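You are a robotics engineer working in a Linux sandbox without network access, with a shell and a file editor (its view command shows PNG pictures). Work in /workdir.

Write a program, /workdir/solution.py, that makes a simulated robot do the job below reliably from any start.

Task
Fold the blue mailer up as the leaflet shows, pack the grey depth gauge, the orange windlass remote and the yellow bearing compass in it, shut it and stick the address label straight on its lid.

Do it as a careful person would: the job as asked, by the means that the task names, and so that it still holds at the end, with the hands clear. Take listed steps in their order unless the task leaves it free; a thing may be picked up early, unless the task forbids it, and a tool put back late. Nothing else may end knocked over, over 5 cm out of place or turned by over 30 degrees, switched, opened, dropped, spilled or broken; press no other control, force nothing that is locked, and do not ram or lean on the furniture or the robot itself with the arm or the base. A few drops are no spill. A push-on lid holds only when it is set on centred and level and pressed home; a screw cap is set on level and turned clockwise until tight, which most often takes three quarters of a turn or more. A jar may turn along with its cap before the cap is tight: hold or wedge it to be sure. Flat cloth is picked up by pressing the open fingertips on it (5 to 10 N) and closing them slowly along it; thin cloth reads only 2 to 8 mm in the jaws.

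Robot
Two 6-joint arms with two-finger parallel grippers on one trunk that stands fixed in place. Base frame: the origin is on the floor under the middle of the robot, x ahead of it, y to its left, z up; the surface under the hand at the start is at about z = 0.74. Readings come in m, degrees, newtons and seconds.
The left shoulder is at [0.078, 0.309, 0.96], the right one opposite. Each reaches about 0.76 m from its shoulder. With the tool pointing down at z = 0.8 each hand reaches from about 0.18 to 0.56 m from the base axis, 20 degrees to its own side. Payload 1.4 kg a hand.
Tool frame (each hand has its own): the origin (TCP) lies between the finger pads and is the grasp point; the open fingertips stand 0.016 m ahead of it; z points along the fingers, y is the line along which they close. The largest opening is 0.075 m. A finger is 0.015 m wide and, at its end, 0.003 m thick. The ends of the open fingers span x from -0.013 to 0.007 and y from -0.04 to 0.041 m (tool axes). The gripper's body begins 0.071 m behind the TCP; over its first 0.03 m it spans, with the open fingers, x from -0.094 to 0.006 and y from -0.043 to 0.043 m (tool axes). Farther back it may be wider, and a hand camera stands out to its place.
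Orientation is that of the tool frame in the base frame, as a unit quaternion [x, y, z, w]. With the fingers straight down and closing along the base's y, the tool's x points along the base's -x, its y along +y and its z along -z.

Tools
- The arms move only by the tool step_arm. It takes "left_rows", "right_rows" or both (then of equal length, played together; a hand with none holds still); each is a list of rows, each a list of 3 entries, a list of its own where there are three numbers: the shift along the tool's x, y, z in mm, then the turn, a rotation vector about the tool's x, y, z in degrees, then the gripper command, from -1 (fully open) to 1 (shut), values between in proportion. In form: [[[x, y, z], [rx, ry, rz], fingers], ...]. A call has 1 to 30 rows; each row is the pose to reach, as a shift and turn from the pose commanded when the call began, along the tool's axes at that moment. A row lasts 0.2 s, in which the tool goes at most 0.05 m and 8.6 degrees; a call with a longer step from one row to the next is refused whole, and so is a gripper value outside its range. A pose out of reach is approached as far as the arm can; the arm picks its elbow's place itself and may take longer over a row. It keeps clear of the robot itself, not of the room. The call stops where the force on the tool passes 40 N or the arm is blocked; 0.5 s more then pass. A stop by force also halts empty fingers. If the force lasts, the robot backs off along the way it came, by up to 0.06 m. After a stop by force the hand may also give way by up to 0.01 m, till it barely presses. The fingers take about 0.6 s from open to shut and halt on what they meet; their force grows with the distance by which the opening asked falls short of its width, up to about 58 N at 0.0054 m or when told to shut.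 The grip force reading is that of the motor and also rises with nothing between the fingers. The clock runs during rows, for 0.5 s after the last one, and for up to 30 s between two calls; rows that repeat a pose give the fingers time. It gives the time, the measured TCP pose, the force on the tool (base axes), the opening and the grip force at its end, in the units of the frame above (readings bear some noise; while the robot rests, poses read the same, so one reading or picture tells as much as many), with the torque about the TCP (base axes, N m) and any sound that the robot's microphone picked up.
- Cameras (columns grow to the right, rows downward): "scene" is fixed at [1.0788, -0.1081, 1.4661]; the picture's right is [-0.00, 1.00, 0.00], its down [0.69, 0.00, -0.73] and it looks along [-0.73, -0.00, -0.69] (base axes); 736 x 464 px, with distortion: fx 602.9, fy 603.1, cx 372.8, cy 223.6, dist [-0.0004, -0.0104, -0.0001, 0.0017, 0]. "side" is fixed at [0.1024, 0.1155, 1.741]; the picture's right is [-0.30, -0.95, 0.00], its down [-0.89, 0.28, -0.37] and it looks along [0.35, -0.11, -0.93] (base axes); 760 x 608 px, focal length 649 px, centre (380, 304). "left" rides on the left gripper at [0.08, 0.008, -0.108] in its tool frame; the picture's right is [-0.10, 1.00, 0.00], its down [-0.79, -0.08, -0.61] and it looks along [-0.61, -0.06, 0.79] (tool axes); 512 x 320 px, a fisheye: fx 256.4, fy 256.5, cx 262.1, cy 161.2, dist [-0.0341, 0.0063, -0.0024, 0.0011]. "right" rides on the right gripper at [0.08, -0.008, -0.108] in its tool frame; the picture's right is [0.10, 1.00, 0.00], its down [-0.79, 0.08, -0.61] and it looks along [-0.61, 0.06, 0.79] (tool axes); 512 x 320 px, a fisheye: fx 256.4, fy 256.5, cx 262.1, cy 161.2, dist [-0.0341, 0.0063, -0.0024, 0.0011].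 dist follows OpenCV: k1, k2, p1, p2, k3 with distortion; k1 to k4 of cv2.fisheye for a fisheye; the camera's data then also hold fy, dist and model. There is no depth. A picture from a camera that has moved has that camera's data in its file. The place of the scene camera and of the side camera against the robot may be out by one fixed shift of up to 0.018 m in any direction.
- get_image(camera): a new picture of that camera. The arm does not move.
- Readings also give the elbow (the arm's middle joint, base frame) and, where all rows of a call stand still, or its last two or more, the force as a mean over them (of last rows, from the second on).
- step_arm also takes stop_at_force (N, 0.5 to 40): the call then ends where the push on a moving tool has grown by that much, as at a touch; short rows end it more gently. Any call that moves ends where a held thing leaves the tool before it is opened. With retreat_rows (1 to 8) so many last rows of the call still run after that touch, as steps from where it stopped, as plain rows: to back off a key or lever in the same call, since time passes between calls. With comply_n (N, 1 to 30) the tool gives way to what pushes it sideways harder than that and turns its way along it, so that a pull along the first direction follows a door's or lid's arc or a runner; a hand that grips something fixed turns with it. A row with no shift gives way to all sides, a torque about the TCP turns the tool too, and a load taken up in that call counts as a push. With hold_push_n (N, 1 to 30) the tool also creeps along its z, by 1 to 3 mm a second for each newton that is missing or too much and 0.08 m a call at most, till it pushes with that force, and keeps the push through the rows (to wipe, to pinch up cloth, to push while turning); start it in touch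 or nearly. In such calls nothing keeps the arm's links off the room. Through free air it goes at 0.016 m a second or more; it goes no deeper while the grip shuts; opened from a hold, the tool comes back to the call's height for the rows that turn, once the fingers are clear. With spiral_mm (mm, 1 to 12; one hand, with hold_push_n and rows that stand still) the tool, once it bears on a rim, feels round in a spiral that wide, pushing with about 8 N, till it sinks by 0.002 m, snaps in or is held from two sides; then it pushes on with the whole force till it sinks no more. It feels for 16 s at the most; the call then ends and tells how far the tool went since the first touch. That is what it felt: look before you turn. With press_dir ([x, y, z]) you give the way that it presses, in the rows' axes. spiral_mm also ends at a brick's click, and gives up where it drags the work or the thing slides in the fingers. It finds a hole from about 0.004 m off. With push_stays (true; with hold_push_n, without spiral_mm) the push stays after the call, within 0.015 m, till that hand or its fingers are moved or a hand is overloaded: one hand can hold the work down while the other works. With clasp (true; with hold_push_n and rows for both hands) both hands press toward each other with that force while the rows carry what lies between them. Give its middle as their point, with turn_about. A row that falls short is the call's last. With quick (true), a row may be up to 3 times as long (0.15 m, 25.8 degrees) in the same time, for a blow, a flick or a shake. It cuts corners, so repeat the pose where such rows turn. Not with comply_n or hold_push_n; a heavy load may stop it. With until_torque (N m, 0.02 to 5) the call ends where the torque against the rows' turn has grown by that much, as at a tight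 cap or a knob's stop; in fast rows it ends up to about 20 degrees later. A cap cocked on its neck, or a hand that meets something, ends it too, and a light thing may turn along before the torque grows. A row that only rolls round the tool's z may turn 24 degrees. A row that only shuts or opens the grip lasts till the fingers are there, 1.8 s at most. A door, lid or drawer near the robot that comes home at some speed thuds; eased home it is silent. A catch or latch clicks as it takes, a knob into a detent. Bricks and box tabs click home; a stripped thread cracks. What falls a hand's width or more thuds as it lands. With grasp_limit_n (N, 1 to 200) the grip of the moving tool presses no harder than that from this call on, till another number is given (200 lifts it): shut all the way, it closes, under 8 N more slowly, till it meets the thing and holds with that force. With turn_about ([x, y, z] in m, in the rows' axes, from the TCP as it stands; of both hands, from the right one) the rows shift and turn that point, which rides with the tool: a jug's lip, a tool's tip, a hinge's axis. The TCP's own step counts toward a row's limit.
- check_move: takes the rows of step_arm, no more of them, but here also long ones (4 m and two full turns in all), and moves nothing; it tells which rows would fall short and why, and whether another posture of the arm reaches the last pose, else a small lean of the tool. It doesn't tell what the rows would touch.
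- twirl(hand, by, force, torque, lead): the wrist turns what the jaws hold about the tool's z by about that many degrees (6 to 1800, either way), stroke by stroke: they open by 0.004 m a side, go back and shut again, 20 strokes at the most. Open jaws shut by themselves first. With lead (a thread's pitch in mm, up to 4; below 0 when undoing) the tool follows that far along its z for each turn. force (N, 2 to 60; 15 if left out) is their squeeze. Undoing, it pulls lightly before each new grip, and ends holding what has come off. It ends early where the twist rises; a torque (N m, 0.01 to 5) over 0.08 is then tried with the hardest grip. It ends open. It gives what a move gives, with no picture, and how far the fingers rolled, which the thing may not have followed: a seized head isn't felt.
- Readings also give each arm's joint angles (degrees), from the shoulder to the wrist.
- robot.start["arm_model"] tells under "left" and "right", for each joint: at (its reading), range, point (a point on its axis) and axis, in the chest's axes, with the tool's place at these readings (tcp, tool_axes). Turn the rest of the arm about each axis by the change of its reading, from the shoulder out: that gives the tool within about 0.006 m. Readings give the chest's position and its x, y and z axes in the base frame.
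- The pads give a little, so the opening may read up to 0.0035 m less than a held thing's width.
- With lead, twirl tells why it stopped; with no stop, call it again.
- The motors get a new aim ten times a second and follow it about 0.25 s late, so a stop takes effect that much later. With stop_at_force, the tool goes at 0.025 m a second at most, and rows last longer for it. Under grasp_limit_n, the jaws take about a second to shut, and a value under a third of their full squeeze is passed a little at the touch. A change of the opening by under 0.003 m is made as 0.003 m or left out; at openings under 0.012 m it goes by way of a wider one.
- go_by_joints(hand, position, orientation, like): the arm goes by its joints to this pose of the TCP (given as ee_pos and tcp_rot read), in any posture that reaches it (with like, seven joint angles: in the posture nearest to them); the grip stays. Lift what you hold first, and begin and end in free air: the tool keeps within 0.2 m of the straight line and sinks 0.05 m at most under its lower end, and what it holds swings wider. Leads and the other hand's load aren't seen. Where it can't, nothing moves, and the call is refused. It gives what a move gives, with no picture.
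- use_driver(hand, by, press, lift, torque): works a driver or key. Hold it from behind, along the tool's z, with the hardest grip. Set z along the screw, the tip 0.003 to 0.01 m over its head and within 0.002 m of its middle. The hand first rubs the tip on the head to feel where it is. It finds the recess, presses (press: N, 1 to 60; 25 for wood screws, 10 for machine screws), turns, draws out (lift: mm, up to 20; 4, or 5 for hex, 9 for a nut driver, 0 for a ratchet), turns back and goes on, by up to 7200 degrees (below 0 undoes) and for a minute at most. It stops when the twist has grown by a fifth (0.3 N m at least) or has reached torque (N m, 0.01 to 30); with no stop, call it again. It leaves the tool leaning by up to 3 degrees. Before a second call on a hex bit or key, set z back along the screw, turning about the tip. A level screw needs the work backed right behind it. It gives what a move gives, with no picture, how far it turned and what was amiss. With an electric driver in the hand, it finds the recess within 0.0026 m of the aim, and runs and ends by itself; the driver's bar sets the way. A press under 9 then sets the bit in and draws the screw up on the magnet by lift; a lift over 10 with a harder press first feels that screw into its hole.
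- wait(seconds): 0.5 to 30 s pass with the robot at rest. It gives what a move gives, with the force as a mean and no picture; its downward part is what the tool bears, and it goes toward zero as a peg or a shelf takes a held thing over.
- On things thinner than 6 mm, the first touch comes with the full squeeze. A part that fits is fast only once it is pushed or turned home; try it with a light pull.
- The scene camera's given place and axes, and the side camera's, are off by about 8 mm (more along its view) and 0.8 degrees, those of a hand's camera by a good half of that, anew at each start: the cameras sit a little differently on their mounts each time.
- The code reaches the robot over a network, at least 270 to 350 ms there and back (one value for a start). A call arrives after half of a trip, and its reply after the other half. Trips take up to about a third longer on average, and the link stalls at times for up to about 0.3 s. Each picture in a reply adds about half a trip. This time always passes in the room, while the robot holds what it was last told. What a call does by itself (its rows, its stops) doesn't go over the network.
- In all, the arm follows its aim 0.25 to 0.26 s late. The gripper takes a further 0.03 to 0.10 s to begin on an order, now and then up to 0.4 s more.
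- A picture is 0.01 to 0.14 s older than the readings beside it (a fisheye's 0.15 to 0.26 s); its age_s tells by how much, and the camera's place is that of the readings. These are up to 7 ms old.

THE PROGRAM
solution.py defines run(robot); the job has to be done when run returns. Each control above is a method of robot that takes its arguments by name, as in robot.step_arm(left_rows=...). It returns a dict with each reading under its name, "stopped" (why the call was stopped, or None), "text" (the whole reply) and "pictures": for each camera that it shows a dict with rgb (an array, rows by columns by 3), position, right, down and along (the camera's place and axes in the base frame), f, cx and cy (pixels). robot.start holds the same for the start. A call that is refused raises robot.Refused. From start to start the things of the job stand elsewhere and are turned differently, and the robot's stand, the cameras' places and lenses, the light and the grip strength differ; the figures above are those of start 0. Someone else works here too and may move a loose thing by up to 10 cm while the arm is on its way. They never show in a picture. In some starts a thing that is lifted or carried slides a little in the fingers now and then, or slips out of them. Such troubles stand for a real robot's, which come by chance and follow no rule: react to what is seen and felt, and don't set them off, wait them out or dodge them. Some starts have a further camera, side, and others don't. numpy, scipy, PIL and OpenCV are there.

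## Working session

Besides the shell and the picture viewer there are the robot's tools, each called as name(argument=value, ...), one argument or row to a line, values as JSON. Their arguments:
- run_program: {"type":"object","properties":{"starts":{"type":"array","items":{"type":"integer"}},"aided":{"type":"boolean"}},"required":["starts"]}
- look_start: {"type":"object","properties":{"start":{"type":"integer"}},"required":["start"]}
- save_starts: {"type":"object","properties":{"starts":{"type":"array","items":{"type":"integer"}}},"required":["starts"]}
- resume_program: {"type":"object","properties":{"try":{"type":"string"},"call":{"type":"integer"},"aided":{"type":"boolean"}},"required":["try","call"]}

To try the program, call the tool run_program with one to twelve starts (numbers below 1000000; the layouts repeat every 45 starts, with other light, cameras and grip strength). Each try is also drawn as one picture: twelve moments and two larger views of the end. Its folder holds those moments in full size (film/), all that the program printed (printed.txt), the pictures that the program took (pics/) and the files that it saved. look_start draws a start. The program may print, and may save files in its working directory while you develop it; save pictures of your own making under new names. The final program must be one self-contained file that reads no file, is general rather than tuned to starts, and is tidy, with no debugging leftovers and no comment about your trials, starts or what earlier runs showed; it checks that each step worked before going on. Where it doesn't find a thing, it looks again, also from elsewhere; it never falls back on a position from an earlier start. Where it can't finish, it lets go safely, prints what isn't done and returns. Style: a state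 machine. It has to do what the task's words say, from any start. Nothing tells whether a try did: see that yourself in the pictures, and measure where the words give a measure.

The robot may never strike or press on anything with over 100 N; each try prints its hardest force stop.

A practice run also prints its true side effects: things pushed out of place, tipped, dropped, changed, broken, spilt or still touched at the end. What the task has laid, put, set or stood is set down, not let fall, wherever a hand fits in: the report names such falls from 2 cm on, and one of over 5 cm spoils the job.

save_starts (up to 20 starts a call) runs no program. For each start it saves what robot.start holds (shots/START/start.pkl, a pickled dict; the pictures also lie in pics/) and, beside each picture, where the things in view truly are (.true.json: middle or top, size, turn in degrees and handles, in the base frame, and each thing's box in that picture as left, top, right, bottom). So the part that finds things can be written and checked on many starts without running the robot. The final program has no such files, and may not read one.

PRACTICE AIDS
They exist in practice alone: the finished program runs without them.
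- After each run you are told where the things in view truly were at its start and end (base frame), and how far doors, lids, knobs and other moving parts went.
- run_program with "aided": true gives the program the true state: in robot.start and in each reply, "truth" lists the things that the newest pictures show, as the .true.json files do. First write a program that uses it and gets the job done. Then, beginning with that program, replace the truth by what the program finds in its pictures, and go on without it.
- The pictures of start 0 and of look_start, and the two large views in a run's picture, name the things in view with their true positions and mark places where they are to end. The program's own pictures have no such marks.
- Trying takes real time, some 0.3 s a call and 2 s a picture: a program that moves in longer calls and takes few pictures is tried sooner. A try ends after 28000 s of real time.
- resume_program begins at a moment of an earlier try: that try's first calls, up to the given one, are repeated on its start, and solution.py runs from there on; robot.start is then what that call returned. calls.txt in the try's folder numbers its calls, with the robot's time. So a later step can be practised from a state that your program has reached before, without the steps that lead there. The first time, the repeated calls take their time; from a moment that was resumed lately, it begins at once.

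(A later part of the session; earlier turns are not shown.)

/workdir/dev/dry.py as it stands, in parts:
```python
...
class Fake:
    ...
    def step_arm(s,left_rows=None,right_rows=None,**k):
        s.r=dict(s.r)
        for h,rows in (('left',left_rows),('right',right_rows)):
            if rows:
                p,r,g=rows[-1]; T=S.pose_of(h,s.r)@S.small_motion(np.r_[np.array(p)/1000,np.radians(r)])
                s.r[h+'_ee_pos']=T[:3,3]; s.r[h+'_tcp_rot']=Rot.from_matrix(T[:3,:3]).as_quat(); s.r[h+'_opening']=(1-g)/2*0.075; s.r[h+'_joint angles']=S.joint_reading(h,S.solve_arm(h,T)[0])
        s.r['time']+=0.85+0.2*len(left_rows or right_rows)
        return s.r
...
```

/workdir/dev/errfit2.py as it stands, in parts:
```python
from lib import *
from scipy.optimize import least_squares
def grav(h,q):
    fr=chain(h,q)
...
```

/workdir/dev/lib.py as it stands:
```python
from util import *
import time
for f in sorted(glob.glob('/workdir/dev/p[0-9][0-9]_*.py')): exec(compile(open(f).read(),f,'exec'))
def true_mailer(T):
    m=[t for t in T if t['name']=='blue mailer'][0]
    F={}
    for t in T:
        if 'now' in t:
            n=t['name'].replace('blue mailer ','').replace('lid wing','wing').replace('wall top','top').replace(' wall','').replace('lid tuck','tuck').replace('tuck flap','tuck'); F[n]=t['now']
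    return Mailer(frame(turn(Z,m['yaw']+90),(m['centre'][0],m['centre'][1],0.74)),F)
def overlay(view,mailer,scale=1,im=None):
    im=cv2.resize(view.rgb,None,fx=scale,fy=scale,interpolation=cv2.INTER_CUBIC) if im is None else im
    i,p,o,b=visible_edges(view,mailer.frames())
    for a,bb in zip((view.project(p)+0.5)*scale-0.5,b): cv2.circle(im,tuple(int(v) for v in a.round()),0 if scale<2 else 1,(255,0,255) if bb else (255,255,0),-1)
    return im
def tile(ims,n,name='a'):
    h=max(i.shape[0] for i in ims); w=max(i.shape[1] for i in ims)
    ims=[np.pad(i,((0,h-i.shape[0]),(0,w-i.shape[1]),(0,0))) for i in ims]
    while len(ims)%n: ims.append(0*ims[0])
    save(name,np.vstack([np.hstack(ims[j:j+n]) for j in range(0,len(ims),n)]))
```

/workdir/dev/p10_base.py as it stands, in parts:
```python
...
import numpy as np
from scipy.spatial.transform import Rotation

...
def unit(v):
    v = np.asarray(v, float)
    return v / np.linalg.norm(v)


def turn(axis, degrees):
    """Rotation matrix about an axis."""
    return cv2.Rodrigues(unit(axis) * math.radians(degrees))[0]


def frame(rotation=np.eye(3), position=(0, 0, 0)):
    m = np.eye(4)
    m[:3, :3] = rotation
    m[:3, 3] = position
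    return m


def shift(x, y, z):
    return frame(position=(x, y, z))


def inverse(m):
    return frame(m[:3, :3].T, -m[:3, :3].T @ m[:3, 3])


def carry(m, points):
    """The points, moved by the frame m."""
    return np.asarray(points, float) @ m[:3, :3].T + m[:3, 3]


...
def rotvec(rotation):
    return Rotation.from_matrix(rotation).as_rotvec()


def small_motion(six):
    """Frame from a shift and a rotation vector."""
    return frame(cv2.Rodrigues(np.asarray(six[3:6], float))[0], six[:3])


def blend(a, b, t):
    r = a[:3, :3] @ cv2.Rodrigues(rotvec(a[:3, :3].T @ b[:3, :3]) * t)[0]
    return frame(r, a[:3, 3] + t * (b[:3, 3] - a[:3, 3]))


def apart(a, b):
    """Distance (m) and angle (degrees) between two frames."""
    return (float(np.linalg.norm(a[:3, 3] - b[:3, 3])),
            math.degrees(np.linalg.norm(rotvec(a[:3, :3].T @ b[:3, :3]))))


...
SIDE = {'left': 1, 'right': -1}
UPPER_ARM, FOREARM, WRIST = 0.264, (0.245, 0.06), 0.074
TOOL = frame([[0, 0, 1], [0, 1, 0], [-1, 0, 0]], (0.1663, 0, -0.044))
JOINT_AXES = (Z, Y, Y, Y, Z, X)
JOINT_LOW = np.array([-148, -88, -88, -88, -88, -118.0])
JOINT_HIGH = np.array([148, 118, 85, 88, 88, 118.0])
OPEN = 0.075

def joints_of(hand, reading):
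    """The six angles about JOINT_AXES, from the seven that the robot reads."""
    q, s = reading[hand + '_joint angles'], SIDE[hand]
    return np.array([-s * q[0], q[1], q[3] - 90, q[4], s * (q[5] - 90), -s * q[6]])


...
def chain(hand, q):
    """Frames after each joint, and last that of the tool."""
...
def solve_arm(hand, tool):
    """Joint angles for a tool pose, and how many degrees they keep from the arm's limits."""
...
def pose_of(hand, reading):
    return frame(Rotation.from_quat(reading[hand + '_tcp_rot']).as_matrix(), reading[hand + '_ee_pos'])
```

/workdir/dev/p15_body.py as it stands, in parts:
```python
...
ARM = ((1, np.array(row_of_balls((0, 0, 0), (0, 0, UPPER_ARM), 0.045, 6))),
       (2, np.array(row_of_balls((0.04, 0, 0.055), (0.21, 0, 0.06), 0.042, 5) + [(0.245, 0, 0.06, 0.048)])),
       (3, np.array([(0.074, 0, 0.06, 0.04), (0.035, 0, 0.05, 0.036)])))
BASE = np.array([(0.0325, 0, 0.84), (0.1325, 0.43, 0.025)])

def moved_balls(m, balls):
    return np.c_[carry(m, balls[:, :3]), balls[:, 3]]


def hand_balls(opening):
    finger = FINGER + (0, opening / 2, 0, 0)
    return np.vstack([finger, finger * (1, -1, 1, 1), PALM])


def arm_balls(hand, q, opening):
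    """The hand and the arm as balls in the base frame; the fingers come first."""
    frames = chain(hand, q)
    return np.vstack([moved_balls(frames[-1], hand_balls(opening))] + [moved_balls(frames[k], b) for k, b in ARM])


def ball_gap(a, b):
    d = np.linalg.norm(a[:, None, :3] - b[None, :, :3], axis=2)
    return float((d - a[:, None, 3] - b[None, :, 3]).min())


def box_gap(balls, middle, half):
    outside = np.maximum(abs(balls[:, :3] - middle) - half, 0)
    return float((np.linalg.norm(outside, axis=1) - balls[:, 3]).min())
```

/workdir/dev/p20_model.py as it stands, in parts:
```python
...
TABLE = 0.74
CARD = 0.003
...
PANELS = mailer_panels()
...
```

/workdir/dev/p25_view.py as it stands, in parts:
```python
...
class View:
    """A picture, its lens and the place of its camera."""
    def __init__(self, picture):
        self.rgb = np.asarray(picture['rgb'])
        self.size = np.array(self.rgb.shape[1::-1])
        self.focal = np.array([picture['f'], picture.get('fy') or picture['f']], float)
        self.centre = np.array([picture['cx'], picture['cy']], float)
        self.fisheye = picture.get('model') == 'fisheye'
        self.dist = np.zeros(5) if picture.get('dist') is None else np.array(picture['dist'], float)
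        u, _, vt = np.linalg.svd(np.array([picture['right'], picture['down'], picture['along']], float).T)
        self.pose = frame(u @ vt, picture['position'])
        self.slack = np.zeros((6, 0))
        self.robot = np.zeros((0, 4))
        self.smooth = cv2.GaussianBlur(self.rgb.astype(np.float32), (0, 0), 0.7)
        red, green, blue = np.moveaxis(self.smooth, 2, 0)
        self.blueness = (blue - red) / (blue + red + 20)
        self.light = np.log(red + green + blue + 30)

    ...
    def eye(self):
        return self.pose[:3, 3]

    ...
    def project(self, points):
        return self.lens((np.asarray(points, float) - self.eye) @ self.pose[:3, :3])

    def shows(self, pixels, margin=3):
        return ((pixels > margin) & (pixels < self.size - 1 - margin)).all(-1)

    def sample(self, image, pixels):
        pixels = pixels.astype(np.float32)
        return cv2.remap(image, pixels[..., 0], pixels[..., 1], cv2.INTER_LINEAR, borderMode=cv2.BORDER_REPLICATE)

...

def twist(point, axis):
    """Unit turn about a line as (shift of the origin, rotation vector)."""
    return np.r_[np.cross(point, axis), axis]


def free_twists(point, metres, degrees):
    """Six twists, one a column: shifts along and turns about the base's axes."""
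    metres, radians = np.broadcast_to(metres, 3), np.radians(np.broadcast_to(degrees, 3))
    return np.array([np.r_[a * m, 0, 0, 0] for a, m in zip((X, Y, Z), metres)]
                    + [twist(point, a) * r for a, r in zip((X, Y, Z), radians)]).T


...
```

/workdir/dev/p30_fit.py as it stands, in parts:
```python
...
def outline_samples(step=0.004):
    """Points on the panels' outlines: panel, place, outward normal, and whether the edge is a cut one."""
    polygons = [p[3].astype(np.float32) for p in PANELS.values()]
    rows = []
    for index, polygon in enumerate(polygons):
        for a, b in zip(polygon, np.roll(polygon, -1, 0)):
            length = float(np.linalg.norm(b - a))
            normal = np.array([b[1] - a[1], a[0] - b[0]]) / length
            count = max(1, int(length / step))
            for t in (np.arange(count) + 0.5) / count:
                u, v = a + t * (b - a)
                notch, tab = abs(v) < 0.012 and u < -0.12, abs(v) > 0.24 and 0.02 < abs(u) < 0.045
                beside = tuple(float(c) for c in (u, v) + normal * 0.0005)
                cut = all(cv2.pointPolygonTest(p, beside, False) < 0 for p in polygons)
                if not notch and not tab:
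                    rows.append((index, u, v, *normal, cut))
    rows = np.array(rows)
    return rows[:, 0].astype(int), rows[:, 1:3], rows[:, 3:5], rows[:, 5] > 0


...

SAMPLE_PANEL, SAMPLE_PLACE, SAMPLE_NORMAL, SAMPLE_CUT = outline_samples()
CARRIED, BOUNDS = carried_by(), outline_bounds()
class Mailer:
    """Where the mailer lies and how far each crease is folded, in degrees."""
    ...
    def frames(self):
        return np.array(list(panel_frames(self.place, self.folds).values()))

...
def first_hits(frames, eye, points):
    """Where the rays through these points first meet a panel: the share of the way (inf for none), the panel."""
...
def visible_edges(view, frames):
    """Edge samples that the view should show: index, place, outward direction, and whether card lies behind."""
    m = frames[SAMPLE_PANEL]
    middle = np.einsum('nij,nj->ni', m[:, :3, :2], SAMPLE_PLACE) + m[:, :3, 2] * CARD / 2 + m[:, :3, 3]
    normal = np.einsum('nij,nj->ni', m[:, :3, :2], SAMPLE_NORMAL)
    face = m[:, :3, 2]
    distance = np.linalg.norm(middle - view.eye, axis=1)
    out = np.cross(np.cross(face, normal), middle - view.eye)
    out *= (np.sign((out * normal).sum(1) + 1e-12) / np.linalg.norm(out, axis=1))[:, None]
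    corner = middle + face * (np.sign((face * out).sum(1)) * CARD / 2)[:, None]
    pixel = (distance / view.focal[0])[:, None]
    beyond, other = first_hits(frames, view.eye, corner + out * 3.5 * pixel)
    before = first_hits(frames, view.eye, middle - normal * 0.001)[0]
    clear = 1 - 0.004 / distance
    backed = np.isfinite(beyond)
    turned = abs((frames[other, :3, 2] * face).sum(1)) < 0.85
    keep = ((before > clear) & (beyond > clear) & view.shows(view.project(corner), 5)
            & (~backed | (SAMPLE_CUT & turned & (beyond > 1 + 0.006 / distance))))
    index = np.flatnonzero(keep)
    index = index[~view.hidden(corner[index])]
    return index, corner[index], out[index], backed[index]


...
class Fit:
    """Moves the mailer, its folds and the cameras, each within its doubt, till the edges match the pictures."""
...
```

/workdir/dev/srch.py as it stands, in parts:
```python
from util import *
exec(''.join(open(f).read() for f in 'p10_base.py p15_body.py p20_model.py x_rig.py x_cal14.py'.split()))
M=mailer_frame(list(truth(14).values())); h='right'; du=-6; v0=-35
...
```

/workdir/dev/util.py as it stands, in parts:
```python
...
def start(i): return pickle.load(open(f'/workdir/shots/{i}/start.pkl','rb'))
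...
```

```bash
cd /workdir/dev; cat > p40_arm.py <<'EOF'


# ---------------------------------------------------------------- moving the arms

STIFFNESS = np.radians([80, 80, 80, 10, 10, 10.0])
FRICTION = np.array([0.16, 0.38, 0.25, 0.24, 0.26, 0.22])
SLACK = np.array([0.2, 0.2, 0.25, 0.3, 0.25, 0.3])
LINK_MASSES = ((1, 1.2, (0, 0, 0.13)), (2, 0.98, (0.12, 0, 0.05)), (3, 0.47, (0.06, 0, 0.05)),
               (4, 0.36, (0.03, 0, 0)), (5, 0.6, (0.08, 0, 0)))


class Setback(Exception):
    """A step did not go as it should."""


def joint_twists(frames):
    return np.array([twist(m[:3, 3], m[:3, :3] @ axis) for m, axis in zip(frames, JOINT_AXES)]).T


def gravity_torque(frames):
    twists, torque = joint_twists(frames), np.zeros(6)
    for link, mass, centre in LINK_MASSES:
        weight = -9.81 * mass * Z
        torque[:link + 1] += np.r_[weight, np.cross(carry(frames[link], centre), weight)] @ twists[:, :link + 1]
    return torque


class Step:
    """A true pose of the tool with its opening, and the force that the point `at` is to exert there."""

    def __init__(self, pose, opening, force=None, at=None):
        self.pose, self.opening, self.force = pose, opening, force
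        self.at = carry(pose, (0, 0, 0.016)) if at is None else at

    def yielding(self, hand, q):
        """How far each joint's aim has to lie beyond q for the force."""
        if self.force is None:
            return np.zeros(6)
        return np.r_[self.force, np.cross(self.at, self.force)] @ joint_twists(chain(hand, q)) / STIFFNESS


class Arm:
    """One arm: what it was last told, and how its readings relate to where it truly is."""

    def __init__(self, hand, reading):
        self.hand = hand
        self.read(reading)
        self.aim, self.grip = self.reading.copy(), self.opening
        self.errors = np.zeros((3, 6))
        self.mount = np.eye(4)
        self.seen, self.trim, self.heading, self.load = np.zeros((4, 6))
        self.goal = self.reading.copy()

    def read(self, reading):
        self.reading = solve_arm(self.hand, pose_of(self.hand, reading))[0]
        self.opening = reading[self.hand + '_opening']
        self.squeeze = reading[self.hand + '_grasp_force']
        self.force = np.array(reading[self.hand + '_ft_force'])

    def error_terms(self, q):
        """What a joint's error grows with: nothing, the weight on it, and its angle."""
        return np.array([np.ones(6), gravity_torque(chain(self.hand, q)), (q - (0, 35, 0, 45, 0, 0)) / 60])

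    def error(self, q):
        return (self.errors * self.error_terms(q)).sum(0) + self.seen

    @property
    def joints(self):
        return self.reading + self.error(self.reading)

    @property
    def pose(self):
        return chain(self.hand, self.joints)[-1]

    @property
    def meant(self):
        """The true pose that the arm was last sent to."""
        return chain(self.hand, self.goal + self.error(self.goal))[-1]

    def balls(self):
        return arm_balls(self.hand, self.joints, self.opening)

    def reading_for(self, pose):
        q = solve_arm(self.hand, pose)[0]
        return q - self.error(q - self.error(q))

    def row(self, goal, load, opening):
        """The aim that brings the joints to goal against their friction and a load."""
        self.heading = np.where(abs(goal - self.goal) > 0.02, np.sign(goal - self.goal), self.heading)
        self.goal, self.load = goal, load
        return np.clip(goal + load + self.trim + FRICTION * self.heading, JOINT_LOW + 0.3, JOINT_HIGH - 0.3), opening

    def resync(self):
        self.aim, self.goal = self.reading.copy(), self.reading.copy()
        self.heading, self.load = np.zeros((2, 6))


class Motion:
    """Plays steps on the robot and keeps both arms' state."""

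    def __init__(self, robot):
        self.robot, self.reply = robot, robot.start
        self.arms = {hand: Arm(hand, robot.start) for hand in SIDE}

    def take(self, reply):
        self.reply = reply
        for arm in self.arms.values():
            arm.read(reply)

    def rows_for(self, paths, speed, rate):
        rows = {hand: [] for hand in paths}
        grips = {hand: self.arms[hand].grip for hand in paths}
        for k in range(max(len(path) for path in paths.values())):
            legs, count = {}, 1
            for hand, path in paths.items():
                arm, step = self.arms[hand], path[min(k, len(path) - 1)]
                goal = arm.reading_for(step.pose)
                load = step.yielding(hand, goal)
                legs[hand] = (arm.goal, goal, arm.load, load, step.opening)
                for extra, most, most_turn in ((0, speed, rate), (1, 0.035, 6.5)):
                    poses = [chain(hand, (arm.goal + extra * arm.load) * (1 - t) + (goal + extra * load) * t)[-1]
                             for t in np.linspace(0, 1, 5)]
                    way, angle = 4 * np.max([apart(a, b) for a, b in zip(poses, poses[1:])], axis=0)
                    count = max(count, math.ceil(max(way / most, angle / most_turn) - 0.01))
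            for hand, (a, b, load_a, load_b, opening) in legs.items():
                for t in np.arange(1, count + 1) / count:
                    rows[hand].append(self.arms[hand].row(a + t * (b - a), load_a + t * (load_b - load_a), opening))
                grips[hand] = opening
        return rows

    def play(self, paths, speed=0.03, rate=6.5, **options):
        """Goes through the steps of one or both hands; speed (m) and rate (degrees) are the most for one row."""
        rows = self.rows_for(paths, speed, rate)
        for k in range(0, len(next(iter(rows.values()))), 30):
            call = {}
            for hand, aims in rows.items():
                arm = self.arms[hand]
                back = inverse(chain(hand, arm.aim)[-1])
                moves = [(back @ chain(hand, q)[-1], opening) for q, opening in aims[k:k + 30]]
                call[hand + '_rows'] = [[(m[:3, 3] * 1000).tolist(), np.degrees(rotvec(m[:3, :3])).tolist(),
                                         float(np.clip(1 - 2 * opening / OPEN, -1, 1))] for m, opening in moves]
                arm.aim, arm.grip = aims[k:k + 30][-1]
            self.take(self.robot.step_arm(**call, **options))
            short = 'out of reach' in self.reply['text']
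            if self.reply['stopped'] or short:
                for hand in rows:
                    self.arms[hand].resync()
                raise Setback(self.reply['stopped'] or 'the arm fell short of a pose')

    def move(self, hand, steps, **options):
        self.play({hand: steps if isinstance(steps, list) else [steps]}, **options)

    def settle(self, hands, within=0.0012):
        """In free air: takes up what the joints still lack of their goal."""
        for attempt in range(3):
            paths = {}
            for hand in hands:
                arm = self.arms[hand]
                pose, (way, angle) = arm.meant, apart(arm.pose, arm.meant)
                lack = arm.goal - arm.reading
                if way > within or angle > 0.6:
                    arm.trim = np.clip(arm.trim + 0.8 * lack, -2, 2)
                    arm.goal = np.where(abs(lack) > 0.08, arm.reading, arm.goal)
                    paths[hand] = [Step(pose, arm.grip)]
            if not paths:
                return
            self.play(paths)
EOF
cat > p35_room.py <<'EOF'


# ---------------------------------------------------------------- keeping clear

def panel_gaps(balls, frames):
    """[panel, ball]: the gap between the two."""
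    local = (balls[None, :, :3] - frames[:, None, :3, 3]) @ frames[:, :3, :3]
    beside = (local[..., :2] @ BOUNDS[..., :2].transpose(0, 2, 1) - BOUNDS[:, None, :, 2]).max(2)
    return np.hypot(np.maximum(beside, 0), np.maximum(abs(local[..., 2] - CARD / 2) - CARD / 2, 0)) - balls[:, 3]


class Room:
    """What the arms must keep clear of: the table, the robot's base, and boxes around the things on the table."""

    def __init__(self):
        self.boxes = {}

    def gap(self, balls):
        gaps = [box_gap(balls[:HAND], *BASE), ball_gap(balls[:HAND], balls[HAND:HAND + 6]) - 0.002]
        return min(gaps + [box_gap(moved_balls(inverse(place), balls), 0, half) for place, half in self.boxes.values()])

    def free(self, hand, q, opening, mailer_frames, others, held=None):
        """The least gap of an arm in free air."""
        balls = arm_balls(hand, q, opening)
        if held is not None:
            balls = np.vstack([balls, moved_balls(chain(hand, q)[-1], held)])
        gaps = [self.gap(balls) - 0.004, (balls[:, 2] - balls[:, 3]).min() - TABLE, ball_gap(balls, others) - 0.012]
        return min(gaps + ([] if mailer_frames is None else [panel_gaps(balls, mailer_frames).min()]))

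    def route(self, hand, start, end, opening, mailer_frames, others, held=None):
        """Joint angles to go through from start to end, or None."""
        def gap(q):
            return self.free(hand, q, opening, mailer_frames, others, held)

        ends = [(chain(hand, q)[-1], min(gap(q) - 0.002, 0.018)) for q in (start, end)]

        def clear(a, b):
            count = int(abs(b - a).sum() / 4) + 2
            for t in sorted(np.linspace(0, 1, count), key=lambda t: abs(t - 0.5)):
                q = a + t * (b - a)
                pose = chain(hand, q)[-1]
                need = min([0.018] + [least + 0.2 * apart(pose, near)[0] for near, least in ends])
                if gap(q) < need:
                    return False
            return True

        if clear(start, end):
            return [end]
        random = np.random.default_rng(0)
        trees = [[[start]], [[end]]]
        for attempt in range(400):
            own, other = trees[attempt % 2], trees[1 - attempt % 2]
            branch = own[int(random.random() ** 2 * len(own))]
            pose = chain(hand, branch[-1])[-1]
            reach = random.uniform(0.04, 0.2)
            way = unit(random.normal(size=3) * min(1.0, attempt / 20) + Z - pose[:3, 2]) * reach
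            pose = blend(pose, chain(hand, other[0][0])[-1], random.random() * 0.5 * (len(branch) > 1))
            q, margin = solve_arm(hand, shift(*way) @ pose)
            if margin < 4 or not clear(branch[-1], q):
                continue
            own.append(branch + [q])
            for far in sorted(other, key=lambda b: abs(b[-1] - q).sum())[:3]:
                if clear(q, far[-1]):
                    path = own[-1] + far[::-1]
                    return (path[::-1] if attempt % 2 else path)[1:]
        return None
EOF
sed -i 's/^BASE = np.array/HAND = 2 * len(FINGER) + len(PALM)\nBASE = np.array/' p15_body.py
cat > p45_eyes.py <<'EOF'


# ---------------------------------------------------------------- looking

def own_hand_mask(view, tool, opening):
    """Where a hand camera's picture shows the hand itself, or nothing."""
    finger = np.array([(0.007, 0, 0.016), (0.007, 0.003, 0.016), (-0.005, 0, 0.016), (-0.005, 0.003, 0.016),
                       (0.007, 0.007, -0.018), (0.007, 0.022, -0.055), (0.007, 0.022, -0.068), (0.007, 0, -0.068),
                       (-0.05, 0, -0.033), (-0.094, 0, -0.05), (-0.094, 0, -0.068)]) + (0, opening / 2, 0)
    palm = np.array([(x, y, z) for x in (-0.094, 0.008) for y in (-0.05, 0, 0.05) for z in (-0.062, -0.1)])
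    mask = np.zeros(view.rgb.shape[:2], np.uint8)
    for part in (finger, finger * (1, -1, 1), palm):
        cv2.fillConvexPoly(mask, cv2.convexHull(view.project(carry(tool, part)).round().astype(np.int32)), 1)
    rim = cv2.morphologyEx((view.smooth.max(2) < 14).astype(np.uint8), cv2.MORPH_OPEN, np.ones((5, 5), np.uint8))
    rim[:, 70:-70] = 0
    return cv2.dilate(mask | rim, np.ones((7, 7), np.uint8))


def card_evidence(view):
    """For each pixel: 1 where it shows the mailer's blue, -1 where it clearly does not, 0 where it is grey."""
    red, green, blue = np.moveaxis(view.smooth, 2, 0)
    hue = (green - red) / np.maximum(blue - red, 1)
    card = (view.blueness > 0.15) & (hue > 0.2) & (hue < 0.7)
    other = (view.blueness < -0.1) | ((green > blue + 8) & (green > red + 8))
    return (card.astype(np.float32) - other) * (view.mask == 0)


def table_map(view, image, height, xs, ys):
    """The image as seen from above on a level plane; 0 where the view does not show the plane."""
    grid = np.stack([*np.meshgrid(xs, ys, indexing='ij'), np.full((len(xs), len(ys)), height)], -1)
    pixels = view.project(grid)
    seen = view.shows(pixels) & ((grid - view.eye) @ view.pose[:3, 2] > 0.02)
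    values = view.sample(image, pixels)
    return values * (seen if values.ndim == 2 else seen[..., None])


def search_blank(views):
    """The place of the flat blank, to about a centimetre."""
    cell = 0.006
    xs, ys = np.arange(-0.25, 1.05, cell), np.arange(-0.85, 0.85, cell)
    evidence = sum(table_map(view, card_evidence(view), TABLE, xs, ys) for view in views).astype(np.float32)
    half, best = 60, (-np.inf,)
    for yaw in range(-180, 180, 4):
        shape = np.zeros((2 * half + 1, 2 * half + 1), np.uint8)
        for _, _, _, outline in PANELS.values():
            corners = outline @ turn(Z, yaw)[:2, :2].T / cell + half
            cv2.fillPoly(shape, [corners[:, ::-1].round().astype(np.int32)], 1)
        pattern = 2.0 * shape - cv2.dilate(shape, np.ones((9, 9), np.uint8))
        _, score, _, (j, i) = cv2.minMaxLoc(cv2.matchTemplate(evidence, pattern.astype(np.float32), cv2.TM_CCORR))
        best = max(best, (score, yaw, xs[i + half], ys[j + half]))
    return frame(turn(Z, best[1]), (best[2], best[3], TABLE))


class Eyes:
    """Takes pictures with the cameras' corrected places, and calibrates the arms and cameras on the flat blank."""

    ERROR_DOUBT = np.array([np.full(6, 2.5), (0, 0.08, 0.2, 0.5, 0.3, 0), np.full(6, 0.35)])
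    MOUNT_DOUBT = np.array([0.004, 0.004, 0.008, 0.007, 0.007, 0.007])

    def __init__(self, motion):
        self.robot, self.arms = motion.robot, motion.arms
        self.fixed = {name: None for name in self.robot.start['pictures'] if name not in SIDE}
        self.calibrated = False

    def view(self, camera):
        view = View(self.robot.get_image(camera=camera)['pictures'][camera])
        view.camera = camera
        margin = (0, 0, 0, 0.008 if self.calibrated else 0.02)
        view.robot = np.vstack([arm.balls() + margin for hand, arm in self.arms.items() if hand != camera])
        if camera in SIDE:
            arm = self.arms[camera]
            arm.seen = np.zeros(6)
            view.reading = arm.reading
            view.nominal = inverse(chain(camera, arm.reading)[-1]) @ view.pose
            view.pose = arm.pose @ view.nominal @ arm.mount
            view.mask = own_hand_mask(view, arm.pose, arm.opening)
            view.slack = (joint_twists(chain(camera, arm.joints)) * np.radians(SLACK) if self.calibrated
                          else free_twists(view.eye, 0.012, 3))
        elif self.fixed[camera] is None:
            view.slack = free_twists(view.eye, 0.008, 0.6)
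        else:
            view.pose, view.slack = self.fixed[camera], free_twists(view.eye, 0.001, 0.1)
        return view

    def fit(self, mailer, views, place_doubt, fold_doubt):
        """Fits the mailer to the views and keeps what that shows of where each hand is."""
        fit = Fit(mailer, views, place_doubt, fold_doubt)
        for k, view in enumerate(views):
            if view.camera in SIDE and self.calibrated:
                self.arms[view.camera].seen = SLACK * fit.x[fit.part(2 + k)]
        return fit

    def calibrate(self, place, views):
        """Finds the joints' errors, the cameras' places and the blank's place; returns it and the misfit."""
        sights = []
        for view in views:
            fit = Fit(Mailer(place), [view], np.zeros((6, 0)), {}, rounds=11)
            if view.camera in SIDE and fit.quality > 0.5:
                doubt = view.slack @ np.linalg.inv(fit.information[-6:, -6:] + np.eye(6)) @ view.slack.T
                slack = joint_twists(chain(view.camera, view.reading)) * np.radians(SLACK)
                whiten = np.linalg.inv(np.linalg.cholesky(doubt + slack @ slack.T))
                sights.append((view, self.arms[view.camera].error_terms(view.reading), whiten))

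        def unpack(x):
            arms = {hand: (part[:18].reshape(3, 6) * self.ERROR_DOUBT, small_motion(part[18:] * self.MOUNT_DOUBT))
                    for hand, part in zip(SIDE, x[3:].reshape(2, 24))}
            return place @ frame(turn(Z, 2 * x[2]), (0.02 * x[0], 0.02 * x[1], 0)) @ inverse(place), arms

        def misfits(x):
            moved, arms = unpack(x)
            rows = []
            for view, terms, whiten in sights:
                errors, mount = arms[view.camera]
                camera = chain(view.camera, view.reading + (errors * terms).sum(0))[-1] @ view.nominal @ mount
                seen = moved @ view.pose
                turned = rotvec(seen[:3, :3] @ camera[:3, :3].T)
                rows.append(whiten @ np.r_[seen[:3, 3] - camera[:3, 3] - np.cross(turned, camera[:3, 3]), turned])
            return np.array(rows)

        x, weights = np.zeros(51), np.ones((len(sights), 1))
        for _ in range(4):
            x = least_squares(lambda x: np.r_[(misfits(x) * weights).ravel(), x], x, max_nfev=4).x
            sizes = np.sqrt((misfits(x) ** 2).mean(1))
            weights = 1 / np.sqrt(1 + (sizes[:, None] / 1.5) ** 4)
        moved, arms = unpack(x)
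        for hand, arm in self.arms.items():
            arm.errors, arm.mount = arms[hand]
        for view in views:
            if view.camera in self.fixed:
                self.fixed[view.camera] = moved @ view.pose
        good = [view.camera for (view, _, _), size in zip(sights, sizes) if size < 2]
        self.calibrated = min(good.count(hand) for hand in SIDE) >= 5
        return moved @ place, sizes
EOF
python3 - <<'EOF'
s=open('p25_view.py').read()
s=s.replace("        self.robot = np.zeros((0, 4))\n","        self.robot = np.zeros((0, 4))\n        self.mask = np.zeros(self.rgb.shape[:2], np.uint8)\n")
s=s.replace("""        return ((pixels > margin) & (pixels < self.size - 1 - margin)).all(-1)
""","""        inside = ((pixels > margin) & (pixels < self.size - 1 - margin)).all(-1)
        x, y = np.moveaxis(np.clip(pixels, 0, self.size - 1).round().astype(int), -1, 0)
        return inside & (self.mask[y, x] == 0)
""")
open('p25_view.py','w').write(s)
s=open('p10_base.py').read()
s=s.replace("from scipy.spatial","from scipy.optimize import least_squares\nfrom scipy.spatial")
open('p10_base.py','w').write(s)
s=open('p30_fit.py').read()
s=s.replace("""                if not notch and not tab:
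""","""                far = tuple(float(c) for c in (u, v) + normal * 0.005)
                slit = cut and any(cv2.pointPolygonTest(p, far, False) >= 0 for p in polygons)
                if not notch and not tab:
""").replace("rows.append((index, u, v, *normal, cut))","rows.append((index, u, v, *normal, cut, slit))").replace("rows[:, 5] > 0\n","rows[:, 5] > 0, rows[:, 6] > 0\n").replace("SAMPLE_CUT = outline","SAMPLE_CUT, SAMPLE_SLIT = outline")
s=s.replace("""    backed = np.isfinite(beyond)
""","""    backed = np.isfinite(beyond)
    slit = SAMPLE_SLIT & ~backed & np.isfinite(first_hits(frames, view.eye, middle + normal * 0.005)[0])
""").replace("    keep = ((before > clear)","    keep = (~slit & (before > clear)")
open('p30_fit.py','w').write(s)
EOF
cat > t_cal.py <<'EOF'
from lib import *
# replay: calibrate from subsets, test on the rest
class R:
    def __init__(s,L): s.start=dict(L[0]['r'],pictures={'scene':0,'side':0})
    def get_image(s,camera): return {'pictures':{camera:s.l['pic']}}
for d in sorted(glob.glob('../runs/017*')):
    L=pickle.load(open(d+'/log.pkl','rb')); T=true_mailer(L[0]['truth'])
    for n in (6,9,14):
        r=R(L); m=Motion(r); e=Eyes(m)
        def view(l): r.l=l; m.take(l['r']); return e.view(l['cam'])
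        t=time.time(); V=[view(l) for l in L[:1]]; P=search_blank(V)
        P=Fit(Mailer(P),V,free_twists(P[:3,3],(0.01,0.01,0),(0,0,2))[:,[0,1,5]],{}).mailer.place
        LL=[l for l in L[4:-1] if l['tag']==int(l['tag'])]
        P2,sz=e.calibrate(P,[view(l) for l in L[:1]+LL[:2*n]])
        E=[]
        for l in LL[28:]:
            v=view(l); a=m.arms[l['cam']]; A=a.pose; f=e.fit(Mailer(P2),[v],np.zeros((6,0)),{}); E.append((np.linalg.norm(carry(a.pose,(0,0,.016))-carry(A,(0,0,.016)))*1000,apart(A,a.pose)[1],f.quality))
        print(d[-7:],n,'%.1fs'%(time.time()-t),np.round(apart(P,T.place),4),np.round(apart(P2,T.place),4),len(sz),np.sort(sz)[-3:].round(1),'test mean',np.mean(E,0).round(2),'max',np.max(E,0).round(2))
EOF
python3 t_cal.py
```

```text
_start0 6 3.7s [0.016  0.6802] [0.0141 2.2463] 12 [0.6 0.7 1.2] test mean [1.5  0.29 0.75] max [2.19 0.49 0.84]
_start0 9 4.8s [0.016  0.6802] [0.0135 2.3517] 18 [0.7 0.7 1.3] test mean [1.22 0.24 0.76] max [1.82 0.41 0.82]
_start0 14 6.7s [0.016  0.6802] [0.0136 2.3727] 28 [0.7 0.7 1.3] test mean [1.1  0.21 0.77] max [1.46 0.33 0.82]
start14 6 4.1s [0.0147 0.3481] [0.0176 0.6535] 12 [0.6 0.7 0.8] test mean [2.13 0.41 0.78] max [4.18 0.79 0.86]
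start14 9 5.5s [0.0147 0.3481] [0.0171 0.4755] 18 [0.7 0.8 0.8] test mean [1.96 0.37 0.8 ] max [3.35 0.8  0.88]
start14 14 7.7s [0.0147 0.3481] [0.0161 0.5051] 28 [0.9 1.2 1.6] test mean [1.8  0.32 0.79] max [2.89 0.6  0.87]
start17 6 3.9s [0.0057 0.3633] [0.0005 0.919 ] 12 [0.7 0.7 1.2] test mean [1.76 0.31 0.73] max [3.2  0.64 0.85]
start17 9 5.0s [0.0057 0.3633] [0.0022 0.7729] 18 [0.9 1.1 1.4] test mean [1.58 0.27 0.74] max [3.25 0.58 0.85]
start17 14 7.4s [0.0057 0.3633] [0.0018 0.7696] 28 [1.  1.  1.5] test mean [1.61 0.27 0.74] max [2.96 0.62 0.85]
```

```bash
cd /workdir/dev; sed -i 's/for n in (6,9,14):/for n,sc in ((8,0.01),(8,0.2),(8,0.5),(8,1.0)):\n        Eyes.ERROR_DOUBT[2]=sc/; s/print(d\[-7:\],n,/print(d[-7:],n,sc,/' t_cal.py; sed -i 's/, x, max_nfev=4).x/, x, max_nfev=6, x_scale=1.0).x/' p45_eyes.py; python3 t_cal.py
```

```text
_start0 8 0.01 4.6s [0.016  0.6802] [0.0136 2.2837] 16 [0.7 0.7 1.4] test mean [1.33 0.25 0.77] max [1.78 0.46 0.82]
_start0 8 0.2 4.8s [0.016  0.6802] [0.0137 2.3002] 16 [0.7 0.7 1.3] test mean [1.28 0.24 0.76] max [1.66 0.41 0.82]
_start0 8 0.5 4.4s [0.016  0.6802] [0.0138 2.3177] 16 [0.7 0.7 1.3] test mean [1.27 0.24 0.77] max [1.66 0.39 0.83]
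_start0 8 1.0 4.6s [0.016  0.6802] [0.0139 2.3247] 16 [0.7 0.7 1.3] test mean [1.28 0.24 0.76] max [1.59 0.39 0.81]
start14 8 0.01 4.4s [0.0147 0.3481] [0.0169 0.4282] 16 [0.7 0.9 0.9] test mean [1.94 0.38 0.8 ] max [3.18 0.75 0.87]
start14 8 0.2 4.6s [0.0147 0.3481] [0.017  0.4426] 16 [0.7 0.8 0.8] test mean [2.02 0.38 0.8 ] max [3.43 0.78 0.87]
start14 8 0.5 4.7s [0.0147 0.3481] [0.0172 0.4591] 16 [0.6 0.8 0.8] test mean [2.15 0.41 0.8 ] max [4.41 0.94 0.88]
start14 8 1.0 4.9s [0.0147 0.3481] [0.0174 0.4624] 16 [0.6 0.7 0.8] test mean [2.31 0.44 0.79] max [5.52 1.11 0.86]
start17 8 0.01 4.7s [0.0057 0.3633] [0.0011 0.8633] 16 [0.9 1.2 1.3] test mean [1.77 0.29 0.74] max [3.17 0.58 0.83]
start17 8 0.2 4.8s [0.0057 0.3633] [0.0011 0.848 ] 16 [0.9 1.1 1.4] test mean [1.63 0.28 0.74] max [3.2  0.57 0.85]
start17 8 0.5 4.9s [0.0057 0.3633] [0.001  0.8258] 16 [0.9 1.1 1.4] test mean [1.62 0.29 0.74] max [3.41 0.53 0.85]
start17 8 1.0 4.7s [0.0057 0.3633] [0.001  0.8162] 16 [0.9 1.1 1.5] test mean [1.68 0.31 0.75] max [3.5  0.5  0.87]
```

```bash
cd /workdir/dev; cat > errfit3.py <<'EOF'
from lib import *
for d in sorted(glob.glob('../runs/017*')):
    M,F=pickle.load(open(d+'/fit.pkl','rb'))
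    for h in SIDE:
        D=[f for f in F if f[0]==h and f[7]>0.6]
        T=[pose_of(h,f[2]) for f in D]; Q=np.array([solve_arm(h,t)[0] for t in T]); G=np.array([gravity_torque(chain(h,q)) for q in Q])
        mount=np.mean([inverse(t)@f[4] for t,f in zip(T,D)],0); u,_,v=np.linalg.svd(mount[:3,:3]); mount[:3,:3]=u@v
        for sb in (0.01,20):
            def mt(x): return mount@small_motion(np.r_[x[6:9]/1000,np.radians(x[9:12])])
            def res(x,raw=False):
                r=[]; S=shift(0.06,0.3*SIDE[h],0.96); W=S@small_motion(np.r_[x[18:21]/1000,np.radians(x[21:23]),0])@inverse(S)
                for f,q,g in zip(D,Q,G):
                    Tt=f[5]@inverse(mt(x)); P=W@chain(h,q+x[:6]+x[12:18]*g)[-1]
                    r.append(np.r_[(Tt-P)[:3,3]*1000,np.degrees(rotvec(Tt[:3,:3]@P[:3,:3].T))*4])
                if raw: return np.array(r)
                r=np.ravel(r); r=np.sign(r)*np.sqrt(2*np.log1p(r**2/2))
                return np.r_[r,x[:6]/3,x[6:9]/5,x[9:12]/0.4,x[12:18]/0.5,x[18:21]/sb,x[21:]/sb*10]
            x=least_squares(res,np.zeros(23)).x
            print(d[-7:],h,sb,np.median(abs(res(x,True)),0).round(2),x[:6].round(1),x[12:18].round(2),x[18:].round(1))
EOF
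python3 errfit3.py
```

```text
_start0 left 0.01 [0.82 1.82 0.51 1.01 0.81 0.54] [ 0.7  2.3 -1.6  2.5  1.9 -0. ] [-0.   -0.06 -0.05  0.51  0.02  0.  ] [ 0. -0.  0. -0.  0.]
_start0 left 20 [0.5  0.69 0.44 0.53 0.4  0.51] [-0.8  0.5 -0.6  2.4  2.3 -1.4] [-0.    0.02  0.07  0.38  0.18 -0.  ] [11.3  2.4 -1.6 -0.1 -0.3]
_start0 right 0.01 [1.21 1.01 1.07 0.35 0.56 0.58] [-1.2 -3.1  4.  -6.2  3.5 -2.7] [ 0.    0.11  0.12  0.43 -0.12  0.  ] [-0. -0. -0. -0. -0.]
_start0 right 20 [0.43 0.77 0.4  0.28 0.25 0.52] [-1.2  0.1  0.2 -3.9  3.7 -2.7] [ 0.    0.05  0.03  0.45  0.25 -0.  ] [-14.2  -1.8  -0.9  -0.1  -0.9]
start14 left 0.01 [0.8  3.68 0.82 1.57 1.04 0.61] [ 2.4  5.2 -6.3  4.4 -1.7 -1.5] [ 0.   -0.29  0.72 -0.4  -0.02  0.  ] [ 0.  0. -0.  0. -0.]
start14 left 20 [0.54 0.52 0.42 0.46 0.55 0.34] [ 0.2  0.3 -0.4  4.4 -2.4 -3.8] [-0.    0.07  0.01  0.51  0.34  0.  ] [ 17.8   9.7 -11.9  -0.3  -1.8]
start14 right 0.01 [0.96 1.34 0.57 0.54 0.52 0.57] [-0.8  3.5 -4.4  2.9  0.4 -1.5] [ 0.   -0.17  0.46  0.11 -0.37 -0.  ] [ 0.  0.  0. -0. -0.]
start14 right 20 [0.39 0.69 0.16 0.23 0.55 0.52] [-0.5  0.9  0.4  2.2  1.4 -1.2] [-0.    0.05  0.05  0.53  0.43  0.  ] [11.9 -0.4 -2.7 -0.2 -1.6]
start17 left 0.01 [1.1  1.42 0.95 1.11 0.83 0.94] [ 1.7  0.5 -1.7  0.4 -2.7  3.7] [-0.    0.    0.38  0.21 -0.13  0.  ] [ 0.  0.  0.  0. -0.]
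start17 left 20 [0.43 0.54 0.52 0.44 0.25 0.61] [ 0.4  0.9 -1.   0.2 -3.2  2.3] [-0.    0.04  0.3   0.18  0.14 -0.  ] [ 7.8  6.1  1.7 -0.  -1.2]
start17 right 0.01 [0.6  1.02 0.19 0.47 0.47 0.42] [ 0.2 -0.5 -0.1 -0.4 -1.2  2.8] [ 0.    0.04  0.1   0.39  0.5  -0.  ] [ 0.  0. -0.  0.  0.]
start17 right 20 [0.39 0.51 0.18 0.32 0.35 0.52] [-0.3 -1.3  0.1 -0.2 -1.4  2.4] [-0.    0.08  0.07  0.53  0.3  -0.  ] [ 1.2  3.3 -2.4  0.2  0.2]
```

```bash
cd /workdir/dev; python3 - <<'EOF'
s=open('p10_base.py').read()
i=s.index('def joints_of(')
s=s[:i]+'''class Linkage:
    """The joints and links of one arm; stand is how far its shoulder is off its nominal place."""

    def __init__(self, hand, stand=np.eye(4)):
        self.shoulder = shift(0.06, 0.3 * SIDE[hand], 0.96) @ stand

    def frames(self, q):
        """Frames after each joint, and last that of the tool."""
        m, frames = self.shoulder, []
        for link, (i, j), angle in zip(LINKS, JOINT_PLANES, np.radians(q)):
            joint, c, s = link.copy(), math.cos(angle), math.sin(angle)
            joint[i, i], joint[i, j], joint[j, i], joint[j, j] = c, -s, s, c
            m = m @ joint
            frames.append(m)
        return frames + [m @ TOOL]

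    def tool(self, q):
        return self.frames(q)[-1]

    def solve(self, tool):
        """Joint angles for a tool pose, and how many degrees they keep from the arm's limits."""
        wrist = inverse(self.shoulder) @ tool @ inverse(TOOL)
        dx, dy, dz = wrist[:3, 3]
        yaw = math.atan2(dy, dx)
        r = turn(Z, -math.degrees(yaw)) @ wrist[:3, :3]
        sway = math.asin(max(-1.0, min(1.0, r[1, 0])))
        pitch = math.atan2(-r[2, 0], r[0, 0])
        if pitch < -math.pi / 2:
            pitch += 2 * math.pi
        roll = math.atan2(-r[1, 2], r[1, 1])
        out, up = math.hypot(dx, dy) - 0.02 - WRIST * math.cos(pitch), dz + WRIST * math.sin(pitch)
        forearm, span = math.hypot(*FOREARM), math.hypot(out, up)
        reach = UPPER_ARM + forearm
        d = max(0.05, min(span, reach - 1e-6))
        lift = math.acos((UPPER_ARM ** 2 + d * d - forearm ** 2) / (2 * UPPER_ARM * d))
        bend = math.acos((UPPER_ARM ** 2 + forearm ** 2 - d * d) / (2 * UPPER_ARM * forearm))
        shoulder = math.atan2(out, up) - lift
        elbow = math.pi / 2 - bend + math.atan2(FOREARM[1], FOREARM[0])
        q = np.degrees([yaw, shoulder, elbow, pitch - shoulder - elbow, sway, roll])
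        return q, min(joint_margin(q), (reach - 0.006 - span) * 500)

    def balls(self, q, opening):
        """The hand and the arm as balls in the base frame; the fingers come first."""
        frames = self.frames(q)
        return np.vstack([moved_balls(frames[-1], hand_balls(opening))] + [moved_balls(frames[k], b) for k, b in ARM])


def joint_margin(q):
    return float(min((q - JOINT_LOW).min(), (JOINT_HIGH - q).min()))


def pose_of(hand, reading):
    return frame(Rotation.from_quat(reading[hand + '_tcp_rot']).as_matrix(), reading[hand + '_ee_pos'])
'''
s=s.replace("JOINT_AXES = (Z, Y, Y, Y, Z, X)\n","""LINKS = (shift(0, 0, 0), shift(0.02, 0, 0), shift(0, 0, UPPER_ARM), shift(FOREARM[0], 0, FOREARM[1]),
         shift(WRIST, 0, 0), shift(0, 0, 0))
JOINT_AXES = (Z, Y, Y, Y, Z, X)
JOINT_PLANES = ((0, 1), (2, 0), (2, 0), (2, 0), (0, 1), (1, 2))
""")
open('p10_base.py','w').write(s)
s=open('p15_body.py').read()
i=s.index('def arm_balls'); j=s.index('def ball_gap')
s=s[:i]+s[j:]
s=s.replace("""    d = np.linalg.norm(a[:, None, :3] - b[None, :, :3], axis=2)
    return float((d - a[:, None, 3] - b[None, :, 3]).min())""","""    return float((cdist(a[:, :3], b[:, :3]) - a[:, None, 3] - b[None, :, 3]).min())""")
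open('p15_body.py','w').write(s)
s=open('p10_base.py').read().replace("from scipy.spatial.transform","from scipy.spatial.distance import cdist\nfrom scipy.spatial.transform"); open('p10_base.py','w').write(s)

s=open('p40_arm.py').read()
s=s.replace("def yielding(self, hand, q):","def yielding(self, frames):").replace("lie beyond q for","lie beyond its place for").replace("joint_twists(chain(hand, q)) / STIFFNESS","joint_twists(frames) / STIFFNESS")
s=s.replace("        self.hand = hand\n        self.read","        self.hand = hand\n        self.nominal, self.true = Linkage(hand), Linkage(hand)\n        self.read")
s=s.replace("self.errors = np.zeros((3, 6))","self.errors = np.array([np.zeros(6), SAG])")
s=s.replace("LINK_MASSES =","SAG = np.array([0, 0.05, 0.08, 0.45, 0.28, 0])\nLINK_MASSES =",1)
s=s.replace("solve_arm(self.hand, pose_of(self.hand, reading))[0]","self.nominal.solve(pose_of(self.hand, reading))[0]")
s=s.replace('''nothing, the weight on it, and its angle."""
        return np.array([np.ones(6), gravity_torque(chain(self.hand, q)), (q - (0, 35, 0, 45, 0, 0)) / 60])''','''nothing, and the weight on it."""
        return np.array([np.ones(6), gravity_torque(self.nominal.frames(q))])''')
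s=s.replace("chain(self.hand, self.joints)[-1]","self.true.tool(self.joints)").replace("chain(self.hand, self.goal + self.error(self.goal))[-1]","self.true.tool(self.goal + self.error(self.goal))")
s=s.replace("arm_balls(self.hand, self.joints, self.opening)","self.true.balls(self.joints, self.opening)")
s=s.replace("q = solve_arm(self.hand, pose)[0]\n        return q - self.error(q - self.error(q))","q = self.true.solve(pose)[0]\n        return q - self.error(q - self.errors[0])")
s=s.replace("step.yielding(hand, goal)","step.yielding(arm.true.frames(goal + arm.errors[0]))")
s=s.replace("chain(hand, (arm.goal + extra * arm.load) * (1 - t) + (goal + extra * load) * t)[-1]","arm.nominal.tool((arm.goal + extra * arm.load) * (1 - t) + (goal + extra * load) * t)")
s=s.replace("chain(hand, arm.aim)[-1]","arm.nominal.tool(arm.aim)").replace("chain(hand, q)[-1], opening","arm.nominal.tool(q), opening")
s=s.replace("        grips = {hand: self.arms[hand].grip for hand in paths}\n","").replace("                grips[hand] = opening\n","")
s=s.replace("""np.r_[weight, np.cross(carry(frames[link], centre), weight)] @ twists[:, :link + 1]""","""wrench(carry(frames[link], centre), weight) @ twists[:, :link + 1]""").replace("np.r_[self.force, np.cross(self.at, self.force)]","wrench(self.at, self.force)")
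open('p40_arm.py','w').write(s)

s=open('p25_view.py').read()
s=s.replace('''def twist(point, axis):
    """Unit turn about a line as (shift of the origin, rotation vector)."""
    return np.r_[np.cross(point, axis), axis]
''','''def cross(a, b):
    return a[1] * b[2] - a[2] * b[1], a[2] * b[0] - a[0] * b[2], a[0] * b[1] - a[1] * b[0]


def twist(point, axis):
    """Unit turn about a line as (shift of the origin, rotation vector)."""
    return np.array([*cross(point, axis), *axis])


def wrench(point, force):
    """A force at a point as (force, moment about the origin)."""
    return np.array([*force, *cross(point, force)])
''')
open('p25_view.py','w').write(s)
s=open('p30_fit.py').read().replace("wrench","lever"); open('p30_fit.py','w').write(s)

s=open('p45_eyes.py').read()
s=s.replace("(0, 0.08, 0.2, 0.5, 0.3, 0), np.full(6, 0.35)])","(0, 0.05, 0.12, 0.2, 0.2, 0)])\n    STAND_DOUBT = np.array([0.01, 0.008, 0.006, 0.01, 0.02, 0.001])")
s=s.replace("np.array([np.full(6, 2.5), ","np.array([(1, 1, 1, 3, 2.5, 2.5), ")
s=s.replace("inverse(chain(camera, arm.reading)[-1])","inverse(arm.nominal.tool(arm.reading))").replace("joint_twists(chain(camera, arm.joints))","joint_twists(arm.true.frames(arm.joints))")
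s=s.replace("joint_twists(chain(view.camera, view.reading)) * np.radians(SLACK)","joint_twists(self.arms[view.camera].nominal.frames(view.reading)) * np.radians(SLACK)")
s=s.replace("""            arms = {hand: (part[:18].reshape(3, 6) * self.ERROR_DOUBT, small_motion(part[18:] * self.MOUNT_DOUBT))
""","""            arms = {hand: (part[:12].reshape(2, 6) * self.ERROR_DOUBT + (0 * SAG, SAG),
                           Linkage(hand, small_motion(part[12:18] * self.STAND_DOUBT)),
                           small_motion(part[18:] * self.MOUNT_DOUBT))
""")
s=s.replace("errors, mount = arms","errors, linkage, mount = arms").replace("chain(view.camera, view.reading + (errors * terms).sum(0))[-1]","linkage.tool(view.reading + (errors * terms).sum(0))").replace("arm.errors, arm.mount = arms[hand]","arm.errors, arm.true, arm.mount = arms[hand]")
s=s.replace("(0.02 * x[0], 0.02 * x[1], 0)","(0.01 * x[0], 0.01 * x[1], 0)").replace("turn(Z, 2 * x[2])","turn(Z, x[2])")
open('p45_eyes.py','w').write(s)
s=open('p40_arm.py').read().replace("SLACK = np.array([0.2, 0.2, 0.25, 0.3, 0.25, 0.3])","SLACK = np.array([0.15, 0.15, 0.2, 0.25, 0.2, 0.25])"); open('p40_arm.py','w').write(s)
EOF
sed -i 's/for n,sc in .*/for n,sc in ((5,0),(7,0),(10,0)):/; /ERROR_DOUBT/d' t_cal.py; python3 t_cal.py
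```

```text
_start0 5 0 2.5s [0.016  0.6802] [0.0027 0.8269] 10 [0.7 0.7 0.9] test mean [1.36 0.27 0.74] max [2.21 0.51 0.84]
_start0 7 0 3.2s [0.016  0.6802] [0.0028 0.8227] 14 [0.7 0.8 1. ] test mean [1.1  0.22 0.75] max [1.61 0.33 0.83]
_start0 10 0 3.8s [0.016  0.6802] [0.0032 0.911 ] 20 [0.7 0.8 1. ] test mean [0.99 0.18 0.76] max [1.58 0.28 0.81]
start14 5 0 2.5s [0.0147 0.3481] [0.0143 0.3176] 10 [0.5 0.6 0.6] test mean [1.3  0.24 0.79] max [2.21 0.4  0.88]
start14 7 0 2.7s [0.0147 0.3481] [0.0153 0.3153] 14 [0.5 0.6 0.6] test mean [1.15 0.22 0.81] max [1.84 0.41 0.89]
start14 10 0 3.7s [0.0147 0.3481] [0.0156 0.2762] 20 [0.6 0.6 0.6] test mean [1.12 0.2  0.82] max [1.9  0.39 0.88]
start17 5 0 2.4s [0.0055 0.3619] [0.0053 0.3483] 10 [0.5 0.8 1.2] test mean [1.25 0.26 0.74] max [1.95 0.48 0.84]
start17 7 0 3.1s [0.0055 0.3619] [0.005  0.2933] 14 [1.  1.  1.2] test mean [1.23 0.23 0.74] max [2.48 0.37 0.85]
start17 10 0 3.9s [0.0055 0.3619] [0.0048 0.2292] 20 [1.  1.  1.2] test mean [1.19 0.23 0.73] max [2.35 0.37 0.83]
```

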